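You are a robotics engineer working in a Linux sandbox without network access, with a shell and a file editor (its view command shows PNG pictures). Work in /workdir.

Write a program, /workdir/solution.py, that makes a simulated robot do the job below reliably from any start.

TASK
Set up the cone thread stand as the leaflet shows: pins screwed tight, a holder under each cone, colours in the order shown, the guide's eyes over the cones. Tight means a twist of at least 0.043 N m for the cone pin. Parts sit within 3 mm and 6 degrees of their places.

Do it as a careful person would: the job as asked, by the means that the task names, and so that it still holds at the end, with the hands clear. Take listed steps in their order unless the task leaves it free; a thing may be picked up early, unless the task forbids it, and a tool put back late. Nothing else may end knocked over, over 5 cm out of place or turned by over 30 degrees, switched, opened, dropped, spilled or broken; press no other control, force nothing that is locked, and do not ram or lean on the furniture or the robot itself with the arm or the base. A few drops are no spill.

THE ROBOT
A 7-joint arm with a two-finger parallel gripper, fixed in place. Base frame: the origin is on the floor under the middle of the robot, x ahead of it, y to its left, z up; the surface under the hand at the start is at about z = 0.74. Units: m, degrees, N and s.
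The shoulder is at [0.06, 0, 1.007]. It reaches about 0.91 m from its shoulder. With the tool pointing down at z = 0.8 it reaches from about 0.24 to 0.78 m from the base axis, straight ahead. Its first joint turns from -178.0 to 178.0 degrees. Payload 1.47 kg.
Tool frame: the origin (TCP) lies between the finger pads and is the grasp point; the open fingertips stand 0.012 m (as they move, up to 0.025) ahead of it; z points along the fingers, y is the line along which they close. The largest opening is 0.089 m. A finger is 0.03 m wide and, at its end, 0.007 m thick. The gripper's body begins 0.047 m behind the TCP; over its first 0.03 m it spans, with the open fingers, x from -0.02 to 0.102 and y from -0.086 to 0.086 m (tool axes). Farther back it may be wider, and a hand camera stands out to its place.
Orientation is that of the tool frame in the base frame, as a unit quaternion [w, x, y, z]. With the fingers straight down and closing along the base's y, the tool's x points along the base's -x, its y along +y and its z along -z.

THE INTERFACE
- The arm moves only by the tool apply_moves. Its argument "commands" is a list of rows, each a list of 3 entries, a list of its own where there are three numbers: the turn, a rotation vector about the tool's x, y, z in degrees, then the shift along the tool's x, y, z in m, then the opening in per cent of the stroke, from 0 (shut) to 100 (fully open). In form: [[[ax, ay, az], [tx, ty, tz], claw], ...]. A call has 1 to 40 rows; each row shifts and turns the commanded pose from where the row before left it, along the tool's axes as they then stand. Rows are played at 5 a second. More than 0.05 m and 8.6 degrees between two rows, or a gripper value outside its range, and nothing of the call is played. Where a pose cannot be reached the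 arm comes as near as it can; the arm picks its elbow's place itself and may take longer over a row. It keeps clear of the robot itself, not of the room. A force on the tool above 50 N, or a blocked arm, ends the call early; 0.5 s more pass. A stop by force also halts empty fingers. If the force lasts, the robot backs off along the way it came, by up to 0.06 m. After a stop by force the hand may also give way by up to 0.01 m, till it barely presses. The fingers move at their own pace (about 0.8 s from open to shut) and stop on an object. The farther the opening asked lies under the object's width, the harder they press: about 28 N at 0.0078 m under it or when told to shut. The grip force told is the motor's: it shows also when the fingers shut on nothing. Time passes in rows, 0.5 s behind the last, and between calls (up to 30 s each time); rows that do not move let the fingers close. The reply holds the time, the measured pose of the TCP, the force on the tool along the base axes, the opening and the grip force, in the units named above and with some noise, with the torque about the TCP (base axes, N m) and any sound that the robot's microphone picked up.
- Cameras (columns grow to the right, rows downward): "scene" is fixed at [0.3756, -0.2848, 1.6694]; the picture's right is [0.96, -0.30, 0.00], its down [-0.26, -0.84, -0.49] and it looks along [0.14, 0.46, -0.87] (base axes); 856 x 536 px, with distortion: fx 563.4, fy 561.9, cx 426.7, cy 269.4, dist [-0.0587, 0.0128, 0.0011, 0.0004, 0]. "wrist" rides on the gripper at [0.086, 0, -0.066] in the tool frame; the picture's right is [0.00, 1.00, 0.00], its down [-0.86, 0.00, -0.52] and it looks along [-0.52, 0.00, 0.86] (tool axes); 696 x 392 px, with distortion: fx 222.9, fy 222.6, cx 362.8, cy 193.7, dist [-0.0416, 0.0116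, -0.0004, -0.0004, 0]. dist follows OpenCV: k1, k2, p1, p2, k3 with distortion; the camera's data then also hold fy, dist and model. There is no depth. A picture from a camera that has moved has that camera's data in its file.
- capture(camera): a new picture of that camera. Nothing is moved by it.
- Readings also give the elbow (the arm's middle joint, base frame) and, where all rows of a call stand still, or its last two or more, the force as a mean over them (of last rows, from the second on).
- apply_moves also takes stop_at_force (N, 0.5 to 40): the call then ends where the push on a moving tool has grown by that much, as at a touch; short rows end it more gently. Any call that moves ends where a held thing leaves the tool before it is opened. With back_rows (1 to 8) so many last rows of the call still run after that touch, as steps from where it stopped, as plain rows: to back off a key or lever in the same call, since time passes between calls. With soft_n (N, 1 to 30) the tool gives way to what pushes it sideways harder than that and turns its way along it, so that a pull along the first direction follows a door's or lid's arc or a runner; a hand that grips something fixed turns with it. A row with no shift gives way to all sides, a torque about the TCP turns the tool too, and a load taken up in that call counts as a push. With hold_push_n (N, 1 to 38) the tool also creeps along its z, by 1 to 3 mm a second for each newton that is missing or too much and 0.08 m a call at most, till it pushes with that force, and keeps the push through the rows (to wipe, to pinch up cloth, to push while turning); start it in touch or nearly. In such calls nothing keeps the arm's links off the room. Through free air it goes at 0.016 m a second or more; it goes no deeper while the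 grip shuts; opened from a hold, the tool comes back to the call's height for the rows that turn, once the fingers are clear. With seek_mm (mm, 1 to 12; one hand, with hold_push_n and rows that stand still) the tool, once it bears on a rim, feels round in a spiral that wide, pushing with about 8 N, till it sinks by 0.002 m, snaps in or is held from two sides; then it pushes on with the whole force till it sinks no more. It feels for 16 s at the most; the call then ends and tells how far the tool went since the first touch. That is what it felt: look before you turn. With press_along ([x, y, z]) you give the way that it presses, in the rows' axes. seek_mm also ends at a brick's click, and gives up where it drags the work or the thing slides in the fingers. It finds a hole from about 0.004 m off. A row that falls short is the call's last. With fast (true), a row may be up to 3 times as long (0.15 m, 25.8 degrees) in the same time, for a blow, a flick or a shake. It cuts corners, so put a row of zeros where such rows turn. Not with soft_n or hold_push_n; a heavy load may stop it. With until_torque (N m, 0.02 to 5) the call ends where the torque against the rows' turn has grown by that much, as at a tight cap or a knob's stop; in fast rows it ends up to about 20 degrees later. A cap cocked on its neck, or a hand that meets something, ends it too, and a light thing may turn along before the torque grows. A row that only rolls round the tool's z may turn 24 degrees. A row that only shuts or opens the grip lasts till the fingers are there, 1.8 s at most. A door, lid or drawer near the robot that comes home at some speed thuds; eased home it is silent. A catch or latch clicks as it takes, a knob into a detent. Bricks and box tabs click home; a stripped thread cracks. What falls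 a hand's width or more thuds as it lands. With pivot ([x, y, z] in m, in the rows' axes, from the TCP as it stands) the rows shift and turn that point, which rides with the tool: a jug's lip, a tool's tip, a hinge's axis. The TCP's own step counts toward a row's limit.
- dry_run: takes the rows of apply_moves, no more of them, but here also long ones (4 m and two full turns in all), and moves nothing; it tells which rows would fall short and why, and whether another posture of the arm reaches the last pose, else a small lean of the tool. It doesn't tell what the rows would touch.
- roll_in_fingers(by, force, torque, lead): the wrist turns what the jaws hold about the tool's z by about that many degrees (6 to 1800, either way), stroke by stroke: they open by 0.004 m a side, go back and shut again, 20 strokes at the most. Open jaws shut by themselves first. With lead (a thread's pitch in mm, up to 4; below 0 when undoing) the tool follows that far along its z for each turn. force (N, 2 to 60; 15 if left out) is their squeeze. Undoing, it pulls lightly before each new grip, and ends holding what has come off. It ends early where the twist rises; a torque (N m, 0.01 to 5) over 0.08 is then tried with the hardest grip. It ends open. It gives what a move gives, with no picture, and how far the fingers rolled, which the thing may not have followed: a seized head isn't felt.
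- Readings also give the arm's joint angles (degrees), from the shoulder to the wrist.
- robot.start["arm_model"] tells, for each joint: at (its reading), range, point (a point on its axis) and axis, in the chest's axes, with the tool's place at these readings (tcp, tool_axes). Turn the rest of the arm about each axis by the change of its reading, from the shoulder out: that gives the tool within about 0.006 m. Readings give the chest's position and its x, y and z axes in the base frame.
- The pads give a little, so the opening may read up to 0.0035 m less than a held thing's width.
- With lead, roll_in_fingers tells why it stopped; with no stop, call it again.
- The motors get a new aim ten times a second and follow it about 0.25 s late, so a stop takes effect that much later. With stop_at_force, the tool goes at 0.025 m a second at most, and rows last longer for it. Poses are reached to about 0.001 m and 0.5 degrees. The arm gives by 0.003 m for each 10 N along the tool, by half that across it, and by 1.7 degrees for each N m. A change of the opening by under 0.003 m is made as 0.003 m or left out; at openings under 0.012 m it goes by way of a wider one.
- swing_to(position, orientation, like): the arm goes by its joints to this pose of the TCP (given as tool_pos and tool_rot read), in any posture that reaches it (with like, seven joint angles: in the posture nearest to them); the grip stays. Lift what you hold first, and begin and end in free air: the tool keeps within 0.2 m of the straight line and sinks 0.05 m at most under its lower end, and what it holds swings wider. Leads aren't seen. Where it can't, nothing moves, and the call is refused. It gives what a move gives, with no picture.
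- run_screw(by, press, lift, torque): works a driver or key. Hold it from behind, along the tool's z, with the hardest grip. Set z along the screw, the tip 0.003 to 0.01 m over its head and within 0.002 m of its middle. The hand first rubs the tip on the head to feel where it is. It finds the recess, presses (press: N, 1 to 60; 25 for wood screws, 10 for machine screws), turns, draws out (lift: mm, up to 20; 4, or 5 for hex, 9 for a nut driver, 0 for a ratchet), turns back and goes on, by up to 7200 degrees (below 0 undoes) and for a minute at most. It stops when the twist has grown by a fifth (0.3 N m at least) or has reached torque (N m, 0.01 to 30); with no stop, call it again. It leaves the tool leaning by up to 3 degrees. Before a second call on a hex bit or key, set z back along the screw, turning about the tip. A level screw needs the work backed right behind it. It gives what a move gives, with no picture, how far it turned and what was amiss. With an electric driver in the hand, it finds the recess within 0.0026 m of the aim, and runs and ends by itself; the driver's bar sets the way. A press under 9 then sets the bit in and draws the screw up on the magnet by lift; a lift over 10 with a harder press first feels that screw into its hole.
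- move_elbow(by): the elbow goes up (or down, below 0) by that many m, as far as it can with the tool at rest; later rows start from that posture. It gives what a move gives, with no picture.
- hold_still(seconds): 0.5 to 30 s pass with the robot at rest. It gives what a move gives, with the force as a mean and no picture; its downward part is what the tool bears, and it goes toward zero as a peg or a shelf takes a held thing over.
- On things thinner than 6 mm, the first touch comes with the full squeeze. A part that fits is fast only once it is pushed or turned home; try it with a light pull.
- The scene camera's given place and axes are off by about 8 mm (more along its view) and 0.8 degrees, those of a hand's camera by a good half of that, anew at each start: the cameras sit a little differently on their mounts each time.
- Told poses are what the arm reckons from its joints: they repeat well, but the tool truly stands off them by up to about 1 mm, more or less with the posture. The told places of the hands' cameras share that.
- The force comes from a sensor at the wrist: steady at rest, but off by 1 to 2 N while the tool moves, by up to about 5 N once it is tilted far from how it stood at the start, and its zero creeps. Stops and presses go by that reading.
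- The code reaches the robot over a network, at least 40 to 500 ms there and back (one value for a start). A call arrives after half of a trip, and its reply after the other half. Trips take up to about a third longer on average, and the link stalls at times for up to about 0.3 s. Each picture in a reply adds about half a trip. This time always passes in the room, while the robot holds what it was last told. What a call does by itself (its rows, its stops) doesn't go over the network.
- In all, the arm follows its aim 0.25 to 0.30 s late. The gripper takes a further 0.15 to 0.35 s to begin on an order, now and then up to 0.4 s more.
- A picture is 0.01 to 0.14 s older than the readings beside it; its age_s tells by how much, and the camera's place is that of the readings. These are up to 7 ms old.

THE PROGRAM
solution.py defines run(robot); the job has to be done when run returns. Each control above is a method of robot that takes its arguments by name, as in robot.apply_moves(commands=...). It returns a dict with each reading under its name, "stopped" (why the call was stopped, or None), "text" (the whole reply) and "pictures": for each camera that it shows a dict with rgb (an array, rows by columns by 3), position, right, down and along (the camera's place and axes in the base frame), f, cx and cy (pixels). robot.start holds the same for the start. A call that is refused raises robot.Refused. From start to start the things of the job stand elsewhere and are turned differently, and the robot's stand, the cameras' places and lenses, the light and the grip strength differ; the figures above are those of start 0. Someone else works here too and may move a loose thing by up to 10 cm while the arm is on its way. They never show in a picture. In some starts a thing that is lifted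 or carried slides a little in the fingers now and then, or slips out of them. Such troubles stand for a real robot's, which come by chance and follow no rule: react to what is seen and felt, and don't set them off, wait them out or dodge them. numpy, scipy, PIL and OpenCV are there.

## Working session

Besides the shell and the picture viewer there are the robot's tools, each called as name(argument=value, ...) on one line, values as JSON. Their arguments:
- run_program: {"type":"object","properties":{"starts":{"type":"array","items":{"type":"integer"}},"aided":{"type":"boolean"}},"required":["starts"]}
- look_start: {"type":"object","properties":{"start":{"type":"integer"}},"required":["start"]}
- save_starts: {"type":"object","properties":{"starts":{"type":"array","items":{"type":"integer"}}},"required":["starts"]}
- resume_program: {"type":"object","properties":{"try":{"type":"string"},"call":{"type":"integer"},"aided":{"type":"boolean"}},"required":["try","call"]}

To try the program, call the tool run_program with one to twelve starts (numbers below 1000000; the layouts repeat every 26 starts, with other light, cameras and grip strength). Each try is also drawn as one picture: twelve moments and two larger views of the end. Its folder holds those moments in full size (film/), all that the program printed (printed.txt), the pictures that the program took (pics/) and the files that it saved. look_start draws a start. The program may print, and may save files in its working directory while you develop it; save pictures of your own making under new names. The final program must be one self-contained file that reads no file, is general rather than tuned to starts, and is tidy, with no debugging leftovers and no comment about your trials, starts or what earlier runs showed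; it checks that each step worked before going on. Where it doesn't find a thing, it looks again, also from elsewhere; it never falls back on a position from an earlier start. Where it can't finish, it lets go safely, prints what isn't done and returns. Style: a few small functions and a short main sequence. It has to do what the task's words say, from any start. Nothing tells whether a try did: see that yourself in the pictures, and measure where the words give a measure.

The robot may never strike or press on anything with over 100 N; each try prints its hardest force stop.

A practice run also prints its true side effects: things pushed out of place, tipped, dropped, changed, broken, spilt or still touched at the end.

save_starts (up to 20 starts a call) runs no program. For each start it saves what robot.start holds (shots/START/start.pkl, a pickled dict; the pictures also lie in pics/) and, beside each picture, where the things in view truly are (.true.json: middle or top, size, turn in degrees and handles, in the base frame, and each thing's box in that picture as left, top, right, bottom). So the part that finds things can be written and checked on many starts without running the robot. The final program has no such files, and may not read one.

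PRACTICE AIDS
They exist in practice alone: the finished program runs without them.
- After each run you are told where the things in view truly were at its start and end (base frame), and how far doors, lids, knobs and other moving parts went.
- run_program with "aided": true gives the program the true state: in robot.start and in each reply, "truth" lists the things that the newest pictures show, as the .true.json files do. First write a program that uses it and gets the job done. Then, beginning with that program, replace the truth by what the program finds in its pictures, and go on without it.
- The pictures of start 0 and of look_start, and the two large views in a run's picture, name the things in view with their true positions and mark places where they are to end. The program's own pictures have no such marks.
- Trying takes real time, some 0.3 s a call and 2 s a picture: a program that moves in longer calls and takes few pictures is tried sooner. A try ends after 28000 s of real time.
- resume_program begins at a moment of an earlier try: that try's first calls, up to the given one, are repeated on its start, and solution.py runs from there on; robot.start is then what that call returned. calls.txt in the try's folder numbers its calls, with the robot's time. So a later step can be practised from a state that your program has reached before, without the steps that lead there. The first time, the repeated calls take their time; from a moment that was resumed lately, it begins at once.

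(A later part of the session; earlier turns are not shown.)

```bash
cd /workdir && ls && cat build.sh && wc -l src/* && cat src/p1*
```

```text
__pycache__
build.sh
dev
lg.sh
mont.py
pics
runs
shots
solution.py
src
start0
t1.sh
t2.sh
tmp
#!/bin/sh
# build.sh [extra files]: concatenates the sources (and dev extras) into solution.py
cd /workdir && cat src/p1_shapes.py src/p2_vision.py src/p3_arm.py src/p4_task.py "$@" > solution.py && python3 -m py_compile solution.py && wc -l solution.py
  271 src/p1_shapes.py
  402 src/p2_vision.py
  234 src/p3_arm.py
  542 src/p4_task.py
 1449 total
"""Sets up the cone thread stand in the leaflet's order: pins, holders, cones, mast, guide.

Parts are found by fitting their outlines to the hand camera's pictures, and seated by touch.
Poses are 4x4 matrices in the base frame; shapes are written in mm, all else in m and degrees.
"""
from dataclasses import dataclass, field, replace
from functools import lru_cache
from itertools import groupby, product

import cv2
import numpy as np
from numpy.linalg import inv, norm
from scipy.ndimage import maximum_filter1d
from scipy.spatial import ConvexHull, KDTree
from scipy.spatial.transform import Rotation

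MM = 0.001
TABLE = 0.74
UP = np.array([0.0, 0.0, 1.0])


class Trouble(Exception):
    """A step did not work out."""


# ---------------------------------------------------------------- poses

def frame(position=(0, 0, 0), yaw=0.0, pitch=0.0, roll=0.0):
    pose = np.eye(4)
    pose[:3, :3] = Rotation.from_euler("ZXY", [yaw, roll, pitch], degrees=True).as_matrix()
    pose[:3, 3] = position
    return pose


def nudge(change):
    """The pose given by three shifts and a rotation vector in radians."""
    pose = np.eye(4)
    pose[:3, :3] = cv2.Rodrigues(np.array(change[3:6], float))[0]
    pose[:3, 3] = change[:3]
    return pose


def apply(pose, points):
    return np.asarray(points) @ pose[:3, :3].T + pose[:3, 3]


def shifted(pose, by):
    return frame(by) @ pose


def bearing(vector):
    return np.degrees(np.arctan2(vector[1], vector[0]))


def wrap(angle):
    return (angle + 180) % 360 - 180


def unit(vectors):
    return vectors / (norm(vectors, axis=-1, keepdims=True) + 1e-12)


def close(a, b, distance, angle):
    return norm(a[:3, 3] - b[:3, 3]) < distance and np.trace(a[:3, :3].T @ b[:3, :3]) > 1 + 2 * np.cos(np.radians(angle))


def hand(position, heading, tilt=0.0, roll=0.0):
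    """A tool pose: the camera lies towards heading, the fingers lean that way by tilt, their closing line by roll."""
    return frame(position, heading, -tilt, roll) @ np.diag([1.0, -1, -1, 1])


def heading_of(tool):
    return bearing(np.cross(UP, tool[:3, 1]))


def tilt_of(tool):
    return np.degrees(np.arctan2(tool[2, 0], -tool[2, 2]))


def roll_of(tool):
    return np.degrees(np.arcsin(-tool[2, 1]))


# ---------------------------------------------------------------- shapes

def along_edges(edges, step):
    """Points about step apart on the edges, and the index of the edge that each lies on."""
    ends = np.cumsum(norm(edges[:, 1] - edges[:, 0], axis=1))
    at = np.arange(step / 2, ends[-1], step)
    index = np.searchsorted(ends, at)
    back = (ends[index] - at)[:, None] * unit(edges[index, 1] - edges[index, 0])
    return edges[index, 1] - back, index


class Solid:
    """A convex piece of a shape. A dark one is darker than what lies round it."""

    def __init__(self, corners, dark=False):
        self.corners, self.dark = np.array(corners, float) * MM, dark
        hull = ConvexHull(self.corners)
        self.planes = hull.equations
        self.faces = np.array([(a, b) for a, near in enumerate(hull.neighbors) for b in near if a < b])
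        self.edges = self.corners[[np.intersect1d(*hull.simplices[pair]) for pair in self.faces]]

    def heights(self, points):
        return points @ self.planes[:, :3].T + self.planes[:, 3]

    def gap(self, points):
        """About how far the nearest of the points is, up to 0.05 m."""
        near = ((points > self.corners.min(0) - 0.05) & (points < self.corners.max(0) + 0.05)).all(1)
        return self.heights(points[near]).max(1).min(initial=0.05)

    def outline(self, eye, step):
        """Points on the silhouette seen from eye, with their directions along it and outwards."""
        facing = self.heights(eye)[self.faces] > 0
        edges = self.edges[facing[:, 0] != facing[:, 1]]
        points, index = along_edges(edges, min(step, np.ptp(self.corners, axis=0).max() / 4))
        return points, unit(edges[index, 1] - edges[index, 0]), unit(points - self.corners.mean(0))

    def hides(self, eye, points, margin=0.0):
        """Whether the piece, grown by margin, lies between eye and each point."""
        near, far = self.heights(eye) - margin, self.heights(points) - margin
        cut = near / (near - far + 1e-15)
        enters, leaves = np.where(far < near, cut, 0).max(1), np.where(far > near, cut, 1).min(1)
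        return np.maximum(enters, 0) < np.minimum(leaves, 1)


def turned(*rings, at=(0, 0), dark=False):
    """A round solid from (height, radius) pairs."""
    angles = np.radians(np.arange(0, 360, 12))
    return Solid([(at[0] + r * np.cos(a), at[1] + r * np.sin(a), z) for z, r in rings for a in angles], dark)


def boxy(*levels, dark=False):
    """A square-edged solid from (height, x range, y range) levels."""
    return Solid([(x, y, z) for z, xs, ys in levels for x in xs for y in ys], dark)


def block(xs, ys, zs, dark=False):
    return boxy(*[(z, xs, ys) for z in zs], dark=dark)


def disc(z, radius, at=(0, 0), dark=False):
    return turned((z, radius), (z + 0.05, radius), at=at, dark=dark)


@dataclass(eq=False)
class Kind:
    """A kind of part, with its origin under its middle."""
    name: str
    solids: list
    marks: list = field(default_factory=list)       # its upper faces and the openings in them
    holds: dict = field(default_factory=dict)       # how far down on it the fingers may reach, and its width there
    symmetry: int = 15                              # it is the same after a turn by this; 15 stands for round

    def __post_init__(self):
        points = np.vstack([along_edges(solid.edges, 3 * MM)[0] for solid in self.solids])
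        self.cloud = points[np.unique(np.round(points / (8 * MM)), axis=0, return_index=True)[1]]
        self.height = max(solid.corners[:, 2].max() for solid in self.solids)
        self.square = self.symmetry > 15


HOLES = [(-80, -19), (0, -19), (80, -19)]           # on the base, left to right with the socket behind
SOCKET = (0, 41)
RACK_PINS = [(-70, 0), (-25, 0), (20, 0)]
RACK_MAST = (70, 0)

BASE = Kind("base", [block((-125, 125), (-61, 61), (3.4, 18), True), block((-13.5, 13.5), (27.5, 54.5), (18, 48))],
            [disc(18, 3.3, at, True) for at in HOLES] + [block((-6.3, 6.3), (34.7, 47.3), (48, 48.05), True)],
            symmetry=360)
SLAB = Kind("base", BASE.solids[:1], symmetry=180)
RACK = Kind("rack", [block((-95, 100), (-25, 25), (0, 27.5), True)], symmetry=360)
PIN = Kind("pin", [turned((9, 5), (78.5, 5), (81.5, 3.1)), turned((0, 3), (9, 3))], [disc(81.5, 3.1)],
           {46: 10, 28: 10, 64: 10, 10: 10})
HOLDER = Kind("holder", [turned((4, 20.4), (34.2, 15.2)), turned((0, 26), (4, 26))],
              [disc(34.2, 5.1, dark=True), disc(34.2, 15.2), disc(-0.1, 5.1, dark=True)], {11: 39})
CONE = Kind("cone", [turned((5, 25), (10, 28), (86.5, 20.6), (91, 16)), turned((0, 23), (99.5, 14.8))],
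            [disc(99.5, 11.9, dark=True)], {58: 45.5, 35: 51, 15: 55})
MAST = Kind("mast", [block((-5.9, 5.9), (-5.9, 5.9), (0, 180))], [block((-5.9, 5.9), (-5.9, 5.9), (180, 180.05))],
            {145: 12, 110: 12, 75: 12, 40: 12, 5: 12}, symmetry=90)
FULL_RACK = Kind("rack", RACK.solids + [turned((25, 5), (82.5, 5), (85.5, 3.1), at=at) for at in RACK_PINS]
                 + [block((64.1, 75.9), (-5.9, 5.9), (25, 184))], symmetry=360)
GUIDE = Kind("guide", [block((-13, 13), (-13, 13), (0, 26), True), block((-80, 80), (-1.8, 1.8), (0.2, 3.8))]
             + [block((x - 1.8, x + 1.8), (-53, 0), (0.2, 3.8)) for x in (-80, 0, 80)]
             + [turned((0, 7), (4, 7), at=(x, -60)) for x in (-80, 0, 80)],
             holds={7: 26}, symmetry=360)
SEATS = {PIN: (15, 3), HOLDER: (18, 72), CONE: (22, 68), MAST: (18, 30), GUIDE: (178, 20)}  # foot's height, depth


@dataclass(eq=False)
class Part:
    kind: Kind
    pose: np.ndarray
    colour: str = ""
    carrier: object = None                          # the rack or the base, if the part stands in one
    seats: list = field(default_factory=list)       # its places in these
    lost: bool = False                              # whether pose is only where it was last known to be
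    seen: float = 0.0                               # the share of it that was in view
    score: float = 0.0                              # how well it matched there

    def __str__(self):
        return f"{self.colour} {self.kind.name}".strip()

    @property
    def position(self):
        return self.pose[:3, 3]

    @property
    def middle(self):
        return apply(self.pose, UP * self.kind.height / 2)

    @property
    def plumb(self):
        return self.pose[2, 2] > np.cos(np.radians(5))

    @property
    def cloud(self):
        return apply(self.pose, self.kind.cloud)


@dataclass(eq=False)
class Place:
    """Where a part may go: poses that are as good as each other, on a carrier or on the table, and the seat's depth."""
    poses: list
    carrier: Part = None
    depth: float = 0.012

    @property
    def goals(self):
        return [self.carrier.pose @ pose if self.carrier else pose for pose in self.poses]

    @property
    def hover(self):
        """How far over the place a part is held to be looked at."""
        return self.depth + 0.018


def seat_in(carrier, at, kind):
    level, depth = SEATS[kind] if carrier.kind is BASE else (4, 23.5)
    return Place([frame(np.array([*at, level]) * MM, yaw) for yaw in range(0, 360, kind.symmetry)], carrier, depth * MM)


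def support(points, parts):
    """How high the table, or the base or the rack on it, is under each of the points."""
    level = np.full(points.shape[:-1], TABLE)
    for part in parts:
        if part.kind in (BASE, RACK):
            slab, local = part.kind.solids[0].corners, (points - part.position) @ part.pose[:3, :3]
            level[((local > slab.min(0)) & (local < slab.max(0)))[..., :2].all(-1)] = TABLE + slab[:, 2].max()
    return level


def finger_reach(opening):
    """How far the fingertips stand ahead of the TCP."""
    return 0.055 * np.sqrt(1 - (opening / 0.11 - 0.148) ** 2) - 0.0295


@lru_cache(maxsize=None)
def hand_solids(opening_mm):
    """The gripper and its camera in the tool frame; the camera's own pieces come last."""
    half, tip = opening_mm / 2, finger_reach(opening_mm * MM) / MM
    solids = [boxy((-47, (-20, 20), (-50, 50)), (-100, (-31, 31), (-57, 57)), (-150, (-40, 40), (-48, 48)),
                   (-250, (-42, 42), (-42, 42))), block((-57, -28), (-22, 22), (-128, -76))]
    for side in (-1, 1):
        y = side * (half + np.array([0, 7, 13, 24]))
        knuckle = side * np.array([35, 62 + 0.27 * opening_mm])
        solids += [boxy((tip, (-15, 15), y[:2]), (tip - 20, (-15, 15), y[[0, 2]]), (tip - 52, (-15, 15), y[[0, 2]])),
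                   boxy((tip - 36, (-13, 13), y[[1, 3]]), (tip - 55, (-13, 13), y[[0, 3]]),
                        (-62, (-13, 13), knuckle), (-90, (-13, 13), knuckle))]
    return solids + [boxy((-92, (72, 104), (-18, 18)), (-54, (72, 104), (-18, 18))),
                     boxy((-125, (25, 45), (-6, 6)), (-80, (72, 90), (-6, 6)))]
```

```bash
cd /workdir && cat src/p2*
```

```text
# ---------------------------------------------------------------- pictures

COLOURS = ["cream", "purple", "orange"]             # the leaflet's order
TONES = {           # ranges of lightness (the table's is 1), of red over blue, and of both over green
    "teal": [(0.22, 0.72), (-0.5, -0.08), (-0.14, 0.02)],
    "brown": [(0.25, 0.72), (0.1, 0.7), (0.02, 0.16)],
    "grey": [(0.55, 1.2), (-0.35, -0.03), (-0.04, 0.07)],
    "slate": [(0.1, 0.62), (-0.45, 0.08), (-0.05, 0.08)],
    "dark": [(0, 0.55), (-2, 2), (-2, 2)],
    "cream": [(0.45, 1.15), (0.11, 0.5), (-0.1, 0.025)],
    "purple": [(0.1, 0.7), (-0.8, -0.05), (0.25, 0.9)],
    "orange": [(0.15, 0.8), (0.85, 1.9), (0.0, 0.35)],
}


def tone_maps(rgb):
    red, green, blue = np.moveaxis(cv2.GaussianBlur(rgb, None, 0.6), 2, 0)
    light = (red + green + blue) / 3
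    traits = light, (red - blue) / (light + 0.05), ((red + blue) / 2 - green) / (light + 0.05)
    maps = {tone: np.all([(low <= trait) & (trait <= high) for trait, (low, high) in zip(traits, ranges)], axis=0)
            for tone, ranges in TONES.items()}
    maps["thread"] = np.any([maps[colour] for colour in COLOURS], axis=0)
    maps["edge"] = cv2.morphologyEx(light, cv2.MORPH_GRADIENT, np.ones((5, 5))) > 0.1
    maps["shine"] = cv2.morphologyEx(light, cv2.MORPH_TOPHAT, np.ones((9, 9))) > 0.15
    table = cv2.medianBlur(np.uint8(np.where(light > 0.7, light, 1).clip(0, 1.5) * 160), 61) / 160
    on_base = cv2.morphologyEx(np.uint8(maps["teal"]), cv2.MORPH_CLOSE, np.ones((25, 25))) > 0
    maps["odd"] = ((abs(light - table) > 0.12) | on_base) & ~maps["teal"] & ~maps["brown"]
    return {**maps, **{"not " + tone: ~found for tone, found in maps.items()}}


class View:
    """A picture of the hand camera; mount corrects the camera's told place."""

    def __init__(self, picture, tool, opening, mount):
        self.tool, self.opening, self.mount = tool, opening, mount
        self.told = frame(picture["position"])
        self.told[:3, :3] = Rotation.from_matrix(np.c_[picture["right"], picture["down"], picture["along"]]).as_matrix()
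        self.focal, self.centre = np.array([picture["f"], picture["fy"]]), np.array([picture["cx"], picture["cy"]])
        self.dist = picture["dist"]
        rgb = picture["rgb"].astype(np.float32)
        light = rgb.min(2)
        self.rgb = rgb / np.median(rgb[light > 0.7 * np.percentile(light, 97)], axis=0)
        self.tones = {tone: np.pad(found, 1) for tone, found in tone_maps(self.rgb).items()}

    @property
    def pose(self):
        return self.told @ self.mount

    @property
    def eye(self):
        return self.pose[:3, 3]

    def project(self, points):
        local = apply(inv(self.pose), points)
        x, y = np.moveaxis(local[..., :2] / np.maximum(local[..., 2:], 1e-3), -1, 0)
        k1, k2, p1, p2, k3 = self.dist
        r = np.minimum(x * x + y * y, 9)
        return np.stack([x * k + 2 * p1 * x * y + p2 * (r + 2 * x * x),
                         y * k + 2 * p2 * x * y + p1 * (r + 2 * y * y)], -1) * self.focal + self.centre

    def sample(self, pixels, image=None):
        image = self.rgb if image is None else image
        return cv2.remap(image, pixels.astype(np.float32), None, cv2.INTER_CUBIC, borderMode=cv2.BORDER_REPLICATE)

    def read(self, chart, points):
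        """What a chart of the picture, with a border of one pixel, holds where the points lie."""
        pixels = np.clip(self.project(points) + 1.5, 0, np.array(chart.shape[::-1]) - 1).astype(int)
        return chart[pixels[..., 1], pixels[..., 0]]

    def shares(self, tone, points, places, yaw):
        """For each place, the share of the points (mm from it, turned by yaw) that show the tone."""
        return self.read(self.tones[tone], places[:, None] + apply(frame(yaw=yaw), points) * MM).mean(1)

    def evidence(self, tone, parts):
        """A chart that is 1 where the tone shows, -1 where it doesn't, and 0 where one of the parts is."""
        chart = np.pad(np.where(self.tones[tone][1:-1, 1:-1], 1, -1), 1).astype(np.float32)
        for part in parts:
            for solid in part.kind.solids + part.kind.marks:
                hull = cv2.convexHull(np.int32(self.project(apply(part.pose, solid.corners)) + 1.5))
                cv2.polylines(chart, [hull], True, 0, 5)
                if solid not in SLAB.solids + RACK.solids:
                    cv2.fillConvexPoly(chart, hull, 0)
        return cv2.GaussianBlur(chart, None, 0.8)

    def points_on(self, pixels, heights):
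        """The points at these heights that the pixels show."""
        rays = cv2.undistortPoints((pixels - self.centre) / self.focal, np.eye(3), np.array(self.dist, float))[:, 0]
        rays = np.c_[rays, np.ones(len(rays))] @ self.pose[:3, :3].T
        return self.eye + rays * ((heights - self.eye[2]) / np.minimum(rays[:, 2], -0.1))[:, None]

    def sees(self, points, parts=(), margin=1.5 * MM):
        """Whether each point is in the picture, and hidden neither by the hand nor by the parts."""
        pixels = self.project(points)
        seen = ((pixels > 3) & (pixels < np.array(self.rgb.shape[1::-1]) - 4)).all(1)
        screens = [(self.tool, hand_solids(round(self.opening / MM))[:-2])]
        for pose, solids in screens + [(part.pose, part.kind.solids) for part in parts]:
            eye, local = apply(inv(pose), self.eye), apply(inv(pose), points)
            for solid in solids:
                seen[seen] = ~solid.hides(eye, local[seen], margin)
        return seen


# ---------------------------------------------------------------- fitting outlines

def outline(view, part, others):
    """The part's visible outline: points and directions on the part, normals in the picture, and which are dark."""
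    kind, eye, found = part.kind, apply(inv(part.pose), view.eye), []
    for solid in kind.solids + kind.marks:
        points, along, outward = solid.outline(eye, 2.5 * norm(eye - solid.corners.mean(0)) / view.focal[0])
        free = np.ones(len(points), bool)
        for other in kind.solids:
            if other is not solid:
                free &= ~other.hides(eye, points, -0.2 * MM)
        found.append(np.c_[points, along, outward, np.full(len(points), solid.dark)][free])
    found = np.vstack(found)
    found = found[view.sees(apply(part.pose, found[:, :3]), others)]
    pixels, ahead, beside = (view.project(apply(part.pose, found[:, :3] + 0.1 * MM * way))
                             for way in (0, found[:, 3:6], found[:, 6:9]))
    normals = unit((ahead - pixels)[:, ::-1] * [1, -1])
    normals *= np.sign(((beside - pixels) * normals).sum(1))[:, None]
    return found[:, :3], pixels, normals, found[:, 9] > 0


def match_edges(view, part, others, reach):
    """For each visible outline point, the clearest edge within reach pixels across it, and its contrast."""
    points, pixels, normals, dark = outline(view, part, others)
    if not len(points):
        return points, pixels, normals, np.zeros(0), dark
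    steps = np.arange(-reach - 1, reach + 1.1, 0.5)
    profile = view.sample(pixels[:, None] + steps[:, None] * normals[:, None])
    rise = (profile[:, 2:] - profile[:, :-2]) / np.sqrt(0.1 + profile.mean((1, 2), keepdims=True))
    slope = np.where(dark[:, None], rise.mean(2), norm(rise, axis=2) / np.sqrt(3))
    before, at, after = slope[:, :-2], slope[:, 1:-1], slope[:, 2:]
    peaks = np.where((at >= before) & (at > after), at, 0)
    best = np.arange(len(points)), (peaks / (1 + (steps[2:-2] / reach) ** 2)).argmax(1)
    offset = steps[2:-2][best[1]] + np.clip(0.25 * (before - after) / (before - 2 * at + after - 1e-9), -0.3, 0.3)[best]
    return points, pixels + offset[:, None] * normals, normals, peaks[best], dark


def misfit(view, pose, edges):
    points, pixels, normals = edges[:3]
    return ((view.project(apply(pose, points)) - pixels) * normals).sum(1)


def agreement(view, part, others=()):
    """The share of the part's visible outline that lies on an edge running its way."""
    _, pixels, normals, contrast, dark = edges = match_edges(view, part, others, 3)
    if not len(pixels):
        return 0.0
    ways = np.stack([normals, -normals, normals[:, ::-1] * [1, -1], normals[:, ::-1] * [-1, 1]], 1)
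    tones = view.sample(pixels[:, None] + 0.7 * ways)
    across, along = norm(tones[:, ::2] - tones[:, 1::2], axis=2).T
    on_edge = (abs(misfit(view, part.pose, edges)) < 1.2) & (contrast > 0.03) & (along < 0.45 * across)
    shares = [on_edge[group].sum() / (group.sum() + 2) for group in (dark, ~dark) if group.sum() > 3]
    return np.prod(shares) ** (1 / len(shares)) if shares else 0.0


def adjust(place, spread, views, parts, others=(), reaches=(8, 5, 3, 2, 2)):
    """Finds the numbers, expected within spread of zero, for which place(numbers) lays the parts on their edges."""
    numbers, spread = np.zeros(len(spread)), np.array(spread)
    for reach in reaches:
        place(numbers * spread)
        matches = [(view, part, match_edges(view, part, [p for p in (*parts, *others) if p is not part], reach))
                   for view in views for part in parts]
        trust = np.minimum(np.concatenate([edges[3] for *_, edges in matches]) / 0.08, 1) ** 2

        def misfits(trial):
            place(trial * spread)
            return np.concatenate([misfit(view, part.pose, edges) for view, part, edges in matches])

        now = misfits(numbers)
        slopes = np.transpose([(misfits(numbers + 0.01 * way) - now) / 0.01 for way in np.eye(len(spread))])
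        step = np.zeros(len(spread))
        for tolerance in np.geomspace(reach, reach / 5, 6):
            weighted = slopes.T * trust / (1 + ((now + slopes @ step) / tolerance) ** 2)
            step = -np.linalg.solve(weighted @ slopes + np.eye(len(spread)), weighted @ now + numbers)
        numbers += step
    place(numbers * spread)
    return numbers * spread


def refine(views, part, spread, others=(), axes=None, **options):
    """The part, moved onto its edges by shifts and turns about axes of the size of spread (mm and degrees)."""
    part, start = replace(part), part.pose
    axes = frame(part.position) if axes is None else axes

    def place(change):
        part.pose = axes @ nudge(change) @ inv(axes) @ start

    adjust(place, np.r_[np.multiply(spread[:3], MM), np.radians(spread[3:])], views, [part], others, **options)
    return part


# ---------------------------------------------------------------- finding parts

def ring(radius, z, count=12):
    return [(radius * np.cos(a), radius * np.sin(a), z) for a in np.arange(count) * 2 * np.pi / count]


def border(x, y, z):
    return [(u * x, v * y, z) for u in (-1, -0.5, 0, 0.5, 1) for v in (-1, 0, 1) if max(abs(u), abs(v)) == 1]


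CLEAR = 0.38                                        # the agreement above which a part counts as seen
WIRES = [(x, y, 3) for x in (-80, 0, 80) for y in (-60, -35)] + [(x, 0, 3) for x in (-75, -45, 45, 75)]
LOOKS = {           # steps of place (mm) and yaw; then tones, the points that should show them, and what share must
    "base": (6, 6, [("teal", [(0, 0, 18), (30, 0, 18), (-30, 0, 18)], 0.6), ("teal", border(115, 51, 18), 0.7),
                  ("not teal", border(140, 77, 10), 0.7)]),
    "rack": (5, 6, [("brown", border(45, 16, 25), 0.5), ("brown", border(86, 16, 25), 0.6),
                       ("not brown", border(112, 45, 12), 0.7), ("not dark", border(112, 45, 12), 0.5)]),
    "holder": (2.5, 360, [("dark", [(0, 0, 34)], 1), ("grey", ring(10.5, 34), 0.8), ("dark", ring(2, 34, 4), 0.5)]),
    "cone": (3, 360, [("thread", ring(23, 14, 6), 0.3), ("not thread", ring(7, 99), 0.7), ("edge", ring(12, 99), 0.7),
                    ("dark", ring(6, 99), 0), ("thread", ring(23, 14), 0.3), ("not thread", ring(45, 10), 0.4)]),
    "guide": (3, 3, [("slate", ring(8, 26, 6), 0.8), ("not dark", ring(36, 10), 0.6), ("edge", WIRES, 0.7),
                   ("not edge", [(x, y, 0) for x in (-40, 40) for y in (-30, -60, 25)], 0.5)]),
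}


def guesses(view, kind):
    """Poses on the table, likeliest first, at which the picture has the kind's tones."""
    step, turn, probes = LOOKS[kind.name]
    side = np.arange(-0.5, 0.5, step * MM)
    places = np.stack(np.meshgrid(side + view.eye[0], side + view.eye[1], TABLE), -1).reshape(-1, 3)
    places = places[view.shares(*probes[0][:2], places, 0) >= probes[0][2]]
    found = []
    for yaw in range(0, 360, turn):
        left, score = places, np.zeros(len(places))
        for tone, points, needed in probes[1:]:
            share = view.shares(tone, points, left, yaw)
            left, score = left[share >= needed], (score + share)[share >= needed]
        found += [(-s, *place, yaw) for s, place in zip(score, left)]
    found = np.array(sorted(found)).reshape(-1, 5)
    poses = []
    while len(found) and len(poses) < 8:
        near = (norm(found[:, 1:3] - found[0, 1:3], axis=1) < 0.02) & (abs(wrap(found[:, 4] - found[0, 4])) < 30)
        best = found[near & (found[:, 0] == found[0, 0])]
        poses.append(frame(best[:, 1:4].mean(0), found[0, 4] + wrap(best[:, 4] - found[0, 4]).mean()))
        found = found[~near]
    return poses


def sighted(view, part, others=(), slack=5):
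    """The part as it stands in the picture within about slack mm of where it was thought to be, and how clearly."""
    part = refine([view], part, (slack, slack, 0, 0, 0, 0.8 * slack * part.kind.square), others)
    part.seen = view.sees(part.cloud, others).mean()
    part.score = agreement(view, part, others)
    return part


def locate(kind, views, others=()):
    """The parts of this kind that stand on the table, the clearest first."""
    found = [sighted(view, Part(kind, pose), slack=8) for view in views for pose in guesses(view, kind)]
    found = sorted((part for part in found if part.score > CLEAR), key=lambda part: -part.score * part.seen)
    backed = []
    for part in distinct(found, 0.008, 8)[:10]:
        again = [sighted(view, part, others) for view in views]
        backing = [(other.score - CLEAR) * other.seen for other in again]
        best = again[np.argmax(backing)]
        best.score = max(backing) + sum(backing)
        if kind is CONE:
            best.colour = max(COLOURS, key=lambda tone: sum(
                view.shares(tone, ring(23, 14) + ring(20, 50), best.position[None], 0) for view in views))
        backed += [best] * int(best.score > 0.05)
    return distinct(sorted(backed, key=lambda part: -part.score), 0.04, 180)


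def distinct(parts, apart, turn):
    """The parts without those that lie within apart (m) and turn (degrees) of an earlier one."""
    kept = []
    for part in parts:
        if all(norm(part.middle - other.middle) > apart or (part.kind.square and not close(part.pose, other.pose, 1, turn))
               for other in kept):
            kept.append(part)
    return kept


def spine(*heights):
    return [(0, 0, z) for z in heights]


def flanks(*rings):
    return [(0, side * radius, z) for z, radius in rings for side in (-1, 1)]


def taper(foot, top, count, out=0):
    """Points on both flanks from one (height, radius) to another, moved out by so many mm."""
    return flanks(*np.linspace(foot, top, count) + [0, out])


SURE, FAINT = 0.45, 0.28                            # the scores above which a lost part is, or may be, found
LEAST = {PIN: 0.7, MAST: 1.1, HOLDER: 0.2, CONE: 0.6, GUIDE: 0.6}       # tone scores worth a closer look
EYES = [(x + dx, y - 60, 2) for x in (-80, 0, 80) for dx, y, _ in ring(5, 0, 3)]
BODIES = {          # tones, the points that show them while the part's x faces the camera, and their weight
    PIN: [("shine", spine(*range(12, 80, 6)), 1), ("not shine", taper((20, 8), (70, 8), 3) + spine(4, 86), 0.5),
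          ("edge", spine(0, 3), 0.2), ("not edge", spine(-8, 90), 0.2)],
    MAST: [("odd", spine(*range(5, 180, 14)), 0.6), ("edge", taper((5, 7), (175, 7), 8), 0.6),
           ("not edge", taper((15, 17), (165, 17), 4), 0.4), ("not odd", spine(-7, -14, 187, 194), 0.3)],
    HOLDER: [("grey", ring(22, 2, 6) + ring(12, 31, 6), 0.8),
             ("edge", taper((2, 26), (3, 26), 1) + taper((15, 18.5), (33, 15.4), 3), 0.5),
             ("not grey", taper((2, 32), (34, 21), 3) + ring(22, -8, 4) + ring(12, 42, 4), 0.6), ("dark", spine(0, 34), 0.3)],
    CONE: [("{}", taper((14, 28), (82, 21), 4, -5) + spine(14, 48), 1.1),
           ("not {}", taper((14, 28), (82, 21), 4, 4) + ring(24, -2, 4) + ring(16, 100, 4), 0.8)],
    GUIDE: [("slate", ring(9, 6, 6) + ring(9, 21, 6), 0.5), ("not slate", ring(28, 13, 6), 0.3), ("edge", WIRES + EYES, 0.6),
            ("not edge", [(x, y, 2) for x in (-100, -40, 40, 100) for y in (-30, -60, 25)], 0.5)],
}


def tumbles(part, views, others, doubt):
    """The part at rest in the poses, likeliest first, in which it has its tones in all the pictures."""
    kind, random, count = part.kind, np.random.default_rng(0), 20000
    charts = [[view.evidence(tone.format(part.colour), others) for tone, *_ in BODIES[kind]] for view in views]
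    middle = UP * kind.height / 2
    probes, rim = [np.array(points) * MM - middle for _, points, _ in BODIES[kind]], random.choice(kind.cloud, 60) - middle

    def settled(places, turns):
        points = places[:, None] + rim @ turns.inv().as_matrix()
        return places + UP * (support(points, others) - points[..., 2]).max(1)[:, None]

    def merits(places, turns):
        total, axes = -doubt(places) - 2 * (places[:, 2] - support(places, others)), turns.inv().as_matrix()
        for view, shown in zip(views, charts):
            if kind is not GUIDE:
                axes[:, 1] = unit(np.cross(axes[:, 2], view.eye - places))
                axes[:, 0] = np.cross(axes[:, 1], axes[:, 2])
            for chart, points, (*_, weight) in zip(shown, probes, BODIES[kind]):
                total += weight / len(views) * view.read(chart, places[:, None] + points @ axes).mean(1)
        return total

    places = np.vstack([view.points_on(random.choice(np.argwhere(shown[0].T > 0.5 * shown[0].max()) - 1.0, count),
                                       TABLE + 0.15 * random.random(count) ** 2) for view, shown in zip(views, charts)])
    odds = np.exp(4 * np.mean([view.read(shown[0], places) for view, shown in zip(views, charts)], 0) - 8 * doubt(places))
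    turns = Rotation.from_euler("ZYZ", random.normal(0, [9, 0.1, 9], (count, 3))
                                + random.integers(0, 3, (count, 1)) * [0, np.pi / 2, 0])
    places = settled(random.choice(places, count, p=odds / odds.sum()) - turns.apply(random.choice(probes[0], count)), turns)
    scores = merits(places, turns)
    for kept, spread in ((2000, 8), (1000, 6), (500, 5), (300, 4), (200, 3), (200, 2), (200, 1)):
        best = np.argsort(-scores)[:kept]
        places, turns, scores = places[best], turns[best], scores[best]
        for _ in range(8):
            jolts = random.normal(0, spread * MM, (2, kept, 3))
            turned_to = Rotation.from_rotvec(jolts[1] / abs(probes[0]).max()) * turns
            moved_to = settled(places + jolts[0], turned_to)
            gains = (merits(moved_to, turned_to) - scores).clip(0)
            places[gains > 0], turns[gains > 0], scores = moved_to[gains > 0], turned_to[gains > 0], scores + gains
    changes = np.c_[places - turns.apply(middle), turns.as_rotvec()]
    return [replace(part, pose=nudge(changes[index]), score=scores[index]) for index in np.argsort(-scores)]


def attitudes(rough):
    """The poses from which to fit a part whose tones give its place well, but less so how it is turned."""
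    kind, middle = rough.kind, frame(rough.middle)
    if kind in (HOLDER, CONE):
        turns = [(0, 0), (0, 180)] + [(yaw, 100) for yaw in range(0, 360, 45)]
        return [rough.pose] + [middle @ frame((0, 0, 0), *turn) @ frame(-UP * kind.height / 2) for turn in turns]
    return [rough.pose @ frame(yaw=turn) for turn in {PIN: (), MAST: (0, 30, 60), GUIDE: (0,)}[kind]]


def locate_fallen(part, views, others, doubt):
    """The lost part in its likeliest pose, however it lies or stands, with a score that doubt(places) lowers."""
    kind, roughs = part.kind, [rough for rough in tumbles(part, views, others, doubt) if rough.score > LEAST[part.kind]]
    roughs = distinct(roughs, 0.02, 20 if kind is GUIDE else 180)[:3]
    found = [replace(rough, score=0.4 * rough.score) for rough in roughs if kind is PIN]    # its outline is faint
    below = frame([*part.position[:2], support(part.position[None], others)[0]], bearing(part.pose[:3, 0]))
    for pose in [below] + [seat.goals[0] for seat in part.seats] + [pose for rough in roughs for pose in attitudes(rough)]:
        fit = replace(part, pose=pose)
        fit = refine(views, fit, (6, 6, 6, 8, 8, 8), others, frame(fit.middle))
        shares = np.array([view.sees(fit.cloud, others).mean() for view in views])
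        fit.score = shares @ [agreement(view, fit, others) for view in views] / max(shares.sum(), 1.5)
        fit.score -= 0.2 * doubt(fit.middle[None])[0] + 20 * max(0.0, TABLE - 0.003 - fit.cloud[:, 2].min())
        found.append(fit)
    return squared(max(found, key=lambda fit: fit.score), part.position)


def squared(part, foot):
    """The part, plumb or flat where it nearly is; a shaft is rolled so that its y is level, its foot nearest to foot."""
    kind, axis = part.kind, part.pose[:3, 2]
    if kind is MAST and axis @ (part.middle - foot + 0.1 * UP) < 0:
        axis = -axis
    lean = np.degrees(np.arccos(np.clip(axis[2], -1, 1)))
    if lean < 5:
        turn = frame(yaw=bearing(part.pose[:3, 0]))
    elif kind is GUIDE:
        return part
    else:
        turn = frame((0, 0, 0), bearing(axis), 90 if kind is PIN and abs(lean - 90) < 8 else lean)
    return replace(part, pose=frame(part.middle) @ turn @ frame(-UP * kind.height / 2))


def calibrate(views, base, others, reaches):
    """The correction of the camera's told place with which the base lies on its edges in all pictures."""
    start, mount = base.pose, views[-1].mount

    def place(change):
        base.pose = start @ nudge([*change[6:8], 0, 0, 0, change[8]])
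        for view in views:
            view.mount = mount @ nudge(change)

    adjust(place, [6 * MM] * 3 + [0.015] * 3 + [15 * MM, 15 * MM, 0.03], views, [base], others, reaches)
    return views[-1].mount
```

```bash
cd /workdir && cat src/p3*
```

```text
# ---------------------------------------------------------------- reach and clearance

SHOULDER = np.array([0.06, 0.0, 1.007])
UPPER_ARM, FOREARM, WRIST_OFFSET, HAND_LENGTH = 0.2977, 0.3512, 0.076, 0.247
FOREARM_KINK = np.radians(12.75)
STROKE = 0.089
PAD = 0.010                                         # from the fingertips to the middle of the grip
PIN_WIDTH, PITCH = 0.010, 0.001                     # the pins' width and the pitch of their thread
CLUTTER = 0.08                                      # how high other things may stand round the parts
CRUISE = TABLE + 0.13                               # the empty hand stays above the standing cones
ALOFT = TABLE + 0.29                                # above the leaflet


def azimuth(position):
    return bearing(position - SHOULDER)


def posture(tool):
    """For the arm with its elbow up: spare reach, elbow, wrist, the last joint's turn and the wrist's bend."""
    axis = tool[:3, 2]
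    neck = tool[:3, 3] - HAND_LENGTH * axis
    forearm = outward = neck - SHOULDER
    for _ in range(4):
        side = unit(forearm - (forearm @ axis) * axis)
        sense = np.sign(side @ outward)
        wrist = neck - WRIST_OFFSET * sense * side
        span, line = norm(wrist - SHOULDER), unit(wrist - SHOULDER)
        above = unit(UP - line[2] * line)
        bend = np.arccos(min(1.0, (FOREARM ** 2 + span ** 2 - UPPER_ARM ** 2) / (2 * FOREARM * span)))
        forearm = np.cos(bend + FOREARM_KINK) * line - np.sin(bend + FOREARM_KINK) * above
    elbow = wrist - FOREARM * (np.cos(bend) * line - np.sin(bend) * above)
    return (UPPER_ARM + FOREARM - span, elbow, wrist, bearing(sense * side @ tool[:3, :2]),
            sense * np.degrees(np.arccos(np.clip(forearm @ axis, -1, 1))))


def spare_reach(tool):
    spare, _, wrist, turn, _ = posture(tool)
    return min(spare, norm((wrist - SHOULDER)[:2]) - 0.15) if abs(turn) < 155 else -1.0


def within_reach(tool):
    """The pose, drawn towards the robot as far as is needed."""
    inward = unit((SHOULDER - tool[:3, 3]) * [1, 1, 0])
    for _ in range(8):
        tool = shifted(tool, inward * max(0.0, 0.015 - posture(tool)[0]))
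    return tool


def link_gap(points, a, b):
    share = np.clip((points - a) @ (b - a) / norm(b - a) ** 2, 0, 1)
    return norm(points - a - share[:, None] * (b - a), axis=1).min()


def corners(tool, solids):
    return apply(tool, np.vstack([solid.corners for solid in solids]))


def lowest_point(tool, opening, load=None):
    lowest = corners(tool, hand_solids(round(opening / MM)))[:, 2].min()
    return min(lowest, apply(tool, load.cloud)[:, 2].min()) if load else lowest


def arc(start, goal, step):
    """Poses a step apart from start to goal: round the shoulder, little tilted and within the last joint's range."""
    def polar(tool):
        around = azimuth(tool[:3, 3])
        return np.array([around, norm(tool[:2, 3] - SHOULDER[:2]), tool[2, 3],
                         wrap(heading_of(tool) - around), tilt_of(tool), roll_of(tool)])

    keys, poses = np.array([polar(start)] * 2 + [polar(goal)] * 2), [start]
    if abs(keys[1, 3] - keys[2, 3]) > 20:
        keys[1:3, 4:] = keys[1:3, 4:].clip([-15, 0], [30, 0])
    for a, b in zip(keys, keys[1:]):
        change = b - a
        length = norm([np.radians(change[0]) * max(a[1], b[1]), change[1], change[2]])
        count = int(max(length / step, norm([change[0] + change[3], *change[4:]]) / 7.5) + 0.95)
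        for around, radius, z, turn, *lean in np.linspace(a, b, count + 1)[1:]:
            poses.append(hand([*(SHOULDER[:2] + radius * frame(yaw=around)[:2, 0]), z], around + turn, *lean))
    return poses


class Room:
    """What the arm keeps off: the parts, and whatever may stand beyond the table that is known to be bare."""

    def __init__(self, parts, bare):
        self.parts, self.bounds, self.strains = parts, ConvexHull(bare).equations, {}
        self.cloud = np.vstack([np.zeros((1, 3))] + [part.cloud for part in parts])
        self.floor = KDTree(self.cloud[:, :2])

    def beyond(self, points):
        return (points[:, :2] @ self.bounds[:, :2].T + self.bounds[:, 2]).max(1)

    def headroom(self, points):
        return (points[:, 2] - support(points, self.parts) - (2 * self.beyond(points) - 0.06).clip(0, CLUTTER)).min()

    def clearance(self, tool, opening, load=None, above=0.0):
        """The least gap from hand, arm and load (a part posed in the tool frame) to what stands higher than above."""
        elbow, wrist = posture(tool)[1:3]
        neck, solids = tool[:3, 3] - HAND_LENGTH * tool[:3, 2], hand_solids(round(opening / MM))
        gaps = [self.headroom(corners(tool, solids[:2] + solids[-2:])), self.headroom(wrist[None]) - 0.055]
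        cloud = self.cloud[(self.cloud[:, 2] > above) & (norm(self.cloud - tool[:3, 3], axis=1) < 0.45)]
        if len(cloud):
            gaps += [link_gap(cloud, neck, wrist) - 0.06, link_gap(cloud, wrist, elbow) - 0.075]
        bodies = [(tool, solid) for solid in solids]
        if load:
            gaps.append(self.headroom(apply(tool, load.cloud)))
            bodies += [(tool @ load.pose, solid) for solid in load.kind.solids]
        return min(gaps + [solid.gap(apply(inv(pose), cloud)) for pose, solid in bodies])

    def strain(self, tool, rise, opening):
        """How awkward it is to come straight down to the pose from rise above it; infinite where it can't be done."""
        key = *np.round(tool[:3].ravel(), 3), rise, opening
        if key not in self.strains:
            spare, gap = min(spare_reach(tool), spare_reach(shifted(tool, UP * rise))), 0.04
            points = corners(tool, hand_solids(round(opening / MM)))
            free = spare > 0.004 and (points[:, 2] - support(points, self.parts)).min() > 0.001
            for height in (0, 0.025, 0.05, 0.08, 0.12):
                pose = shifted(tool, UP * height)
                if free and gap > 0.003:
                    pose = pose if height < rise else within_reach(pose)
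                    gap = min(gap, self.clearance(pose, opening, above=points[:, 2].min()))
            turn, bend = posture(tool)[3:]          # a nearly straight wrist may flip over
            cost = 0.012 / spare + 0.02 / gap + (turn / 150) ** 2 + np.clip(8 - bend / 3, 0, 6)
            self.strains[key] = cost if free and gap > 0.003 else np.inf
        return self.strains[key]

    def route(self, start, goal, opening, load=None):
        """A way from start to goal: over the parts for the empty hand, low and round them with a load."""
        floor, gap, step = (TABLE + 0.03, 0.02, 0.025) if load else (CRUISE, 0.03, 0.04)

        def lifted(pose):
            rise = floor - lowest_point(pose, opening, load)
            pose = shifted(pose, UP * (rise if load else max(rise, 0.0)))
            while pose[2, 3] < TABLE + 0.4 and self.clearance(within_reach(pose), opening, load) < gap:
                pose = shifted(pose, UP * 0.015)
            return pose

        def risk(way):
            places = np.array([pose[:3, 3] for pose in way])
            length = norm(np.diff(places[:, :2], axis=0), axis=1).sum()
            return (places[:, 2] + 2 * (self.beyond(places) + 0.04).clip(0)).mean() + 0.1 * length

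        straight = arc(start, goal, step)
        places = np.array([pose[:3, 3] for pose in straight])
        shares = norm((places - places[0])[:, :2], axis=1) / (norm((places[-1] - places[0])[:2]) + 1e-9)
        asides = np.sin(np.pi * shares)[:, None] * np.cross(UP, places[-1] - places[0])
        way = min(([lifted(shifted(pose, bulge * aside)) for pose, aside in zip(straight, asides)]
                   for bulge in ((0, -0.15, 0.15, -0.3, 0.3) if load else (0,))), key=risk)
        heights = maximum_filter1d([pose[2, 3] for pose in way], 3)
        return [within_reach(shifted(pose, UP * (height - pose[2, 3]))) for pose, height in zip(way, heights)] + [goal]


# ---------------------------------------------------------------- the arm

class Arm:
    """The robot, moved by absolute poses."""

    def __init__(self, robot):
        self.robot, self.state, self.claw = robot, robot.start, 100.0

    @property
    def tool(self):
        pose = frame(self.state["tool_pos"])
        pose[:3, :3] = Rotation.from_quat(np.roll(self.state["tool_rot"], -1)).as_matrix()
        return pose

    @property
    def opening(self):
        return self.state["grip_width"]

    def still(self, count=1):
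        return [[[0, 0, 0], [0, 0, 0], self.claw]] * count

    def play(self, rows, **options):
        """Plays the rows; returns why they were stopped, if so."""
        for first in range(0, len(rows), 40):
            self.state = self.robot.apply_moves(commands=rows[first:first + 40], **options)
            if self.state["stopped"]:
                return self.state["stopped"]
        return None

    def rows(self, poses, step=0.045, turn_step=8.4):
        rows, aim = [], self.tool
        for pose in poses:
            turn = Rotation.from_matrix(aim[:3, :3].T @ pose[:3, :3]).as_rotvec()
            shift = pose[:3, 3] - aim[:3, 3]
            count = int(max(norm(shift) / step, np.degrees(norm(turn)) / turn_step)) + 1
            for _ in range(count):
                change = np.r_[shift @ aim[:3, :3], turn] / count
                rows.append([np.degrees(change[3:]).tolist(), change[:3].tolist(), self.claw])
                aim = aim @ nudge(change)
        return rows

    def follow(self, poses, step=0.045, **options):
        """Goes through the poses and comes to rest; returns why it was stopped, if so."""
        return self.play(self.rows(poses, step) + self.still(2), **options)

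    def can_follow(self, poses):
        sample = poses[::-1][::len(poses) // 41 + 1][::-1]
        return not self.robot.dry_run(commands=self.rows(sample, 1, 180)).get("would fall short")

    def wind(self, angle, tilt):
        """Turns clockwise about the plumb line through the pads, following the pins' thread."""
        count = int(np.ceil(abs(angle) / (8 if tilt else 20)))
        down, pads = -UP @ hand((0, 0, 0), 0, tilt)[:3, :3], UP * (finger_reach(PIN_WIDTH) - PAD)
        turn = np.round(down * angle / count, 6)
        shift = pads - Rotation.from_rotvec(turn, degrees=True).apply(pads) + turn / 360 * PITCH
        self.play([[turn.tolist(), shift.tolist(), self.claw]] * count + self.still(2))

    def twist(self, about):
        """The torque against a clockwise turn about the plumb line through a point."""
        return self.state["moment"][2] - np.cross(about - self.tool[:3, 3], self.state["ft_force"])[2]

    def grip(self, opening):
        self.claw = 100 * opening / STROKE
        self.play(self.still())

    @property
    def flipped(self):
        return abs(self.state["joint angles"][4]) > 90 and abs(tilt_of(self.tool)) < 20

    def raise_elbow(self):
        if norm(self.state["elbow"] - posture(self.tool)[1]) > 0.04:
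            self.state = self.robot.move_elbow(by=0.1)

    def swing(self, tool):
        """Goes to the pose by the joints, into the posture with the elbow up."""
        around = azimuth(tool[:3, 3])
        like = [around, 10, 0, 100, 0, 75, -wrap(heading_of(tool) - around)]
        turn = np.roll(Rotation.from_matrix(tool[:3, :3]).as_quat(), 1)
        self.state = self.robot.swing_to(position=tool[:3, 3].tolist(), orientation=turn.tolist(), like=like)
        self.play(self.still(2))
```

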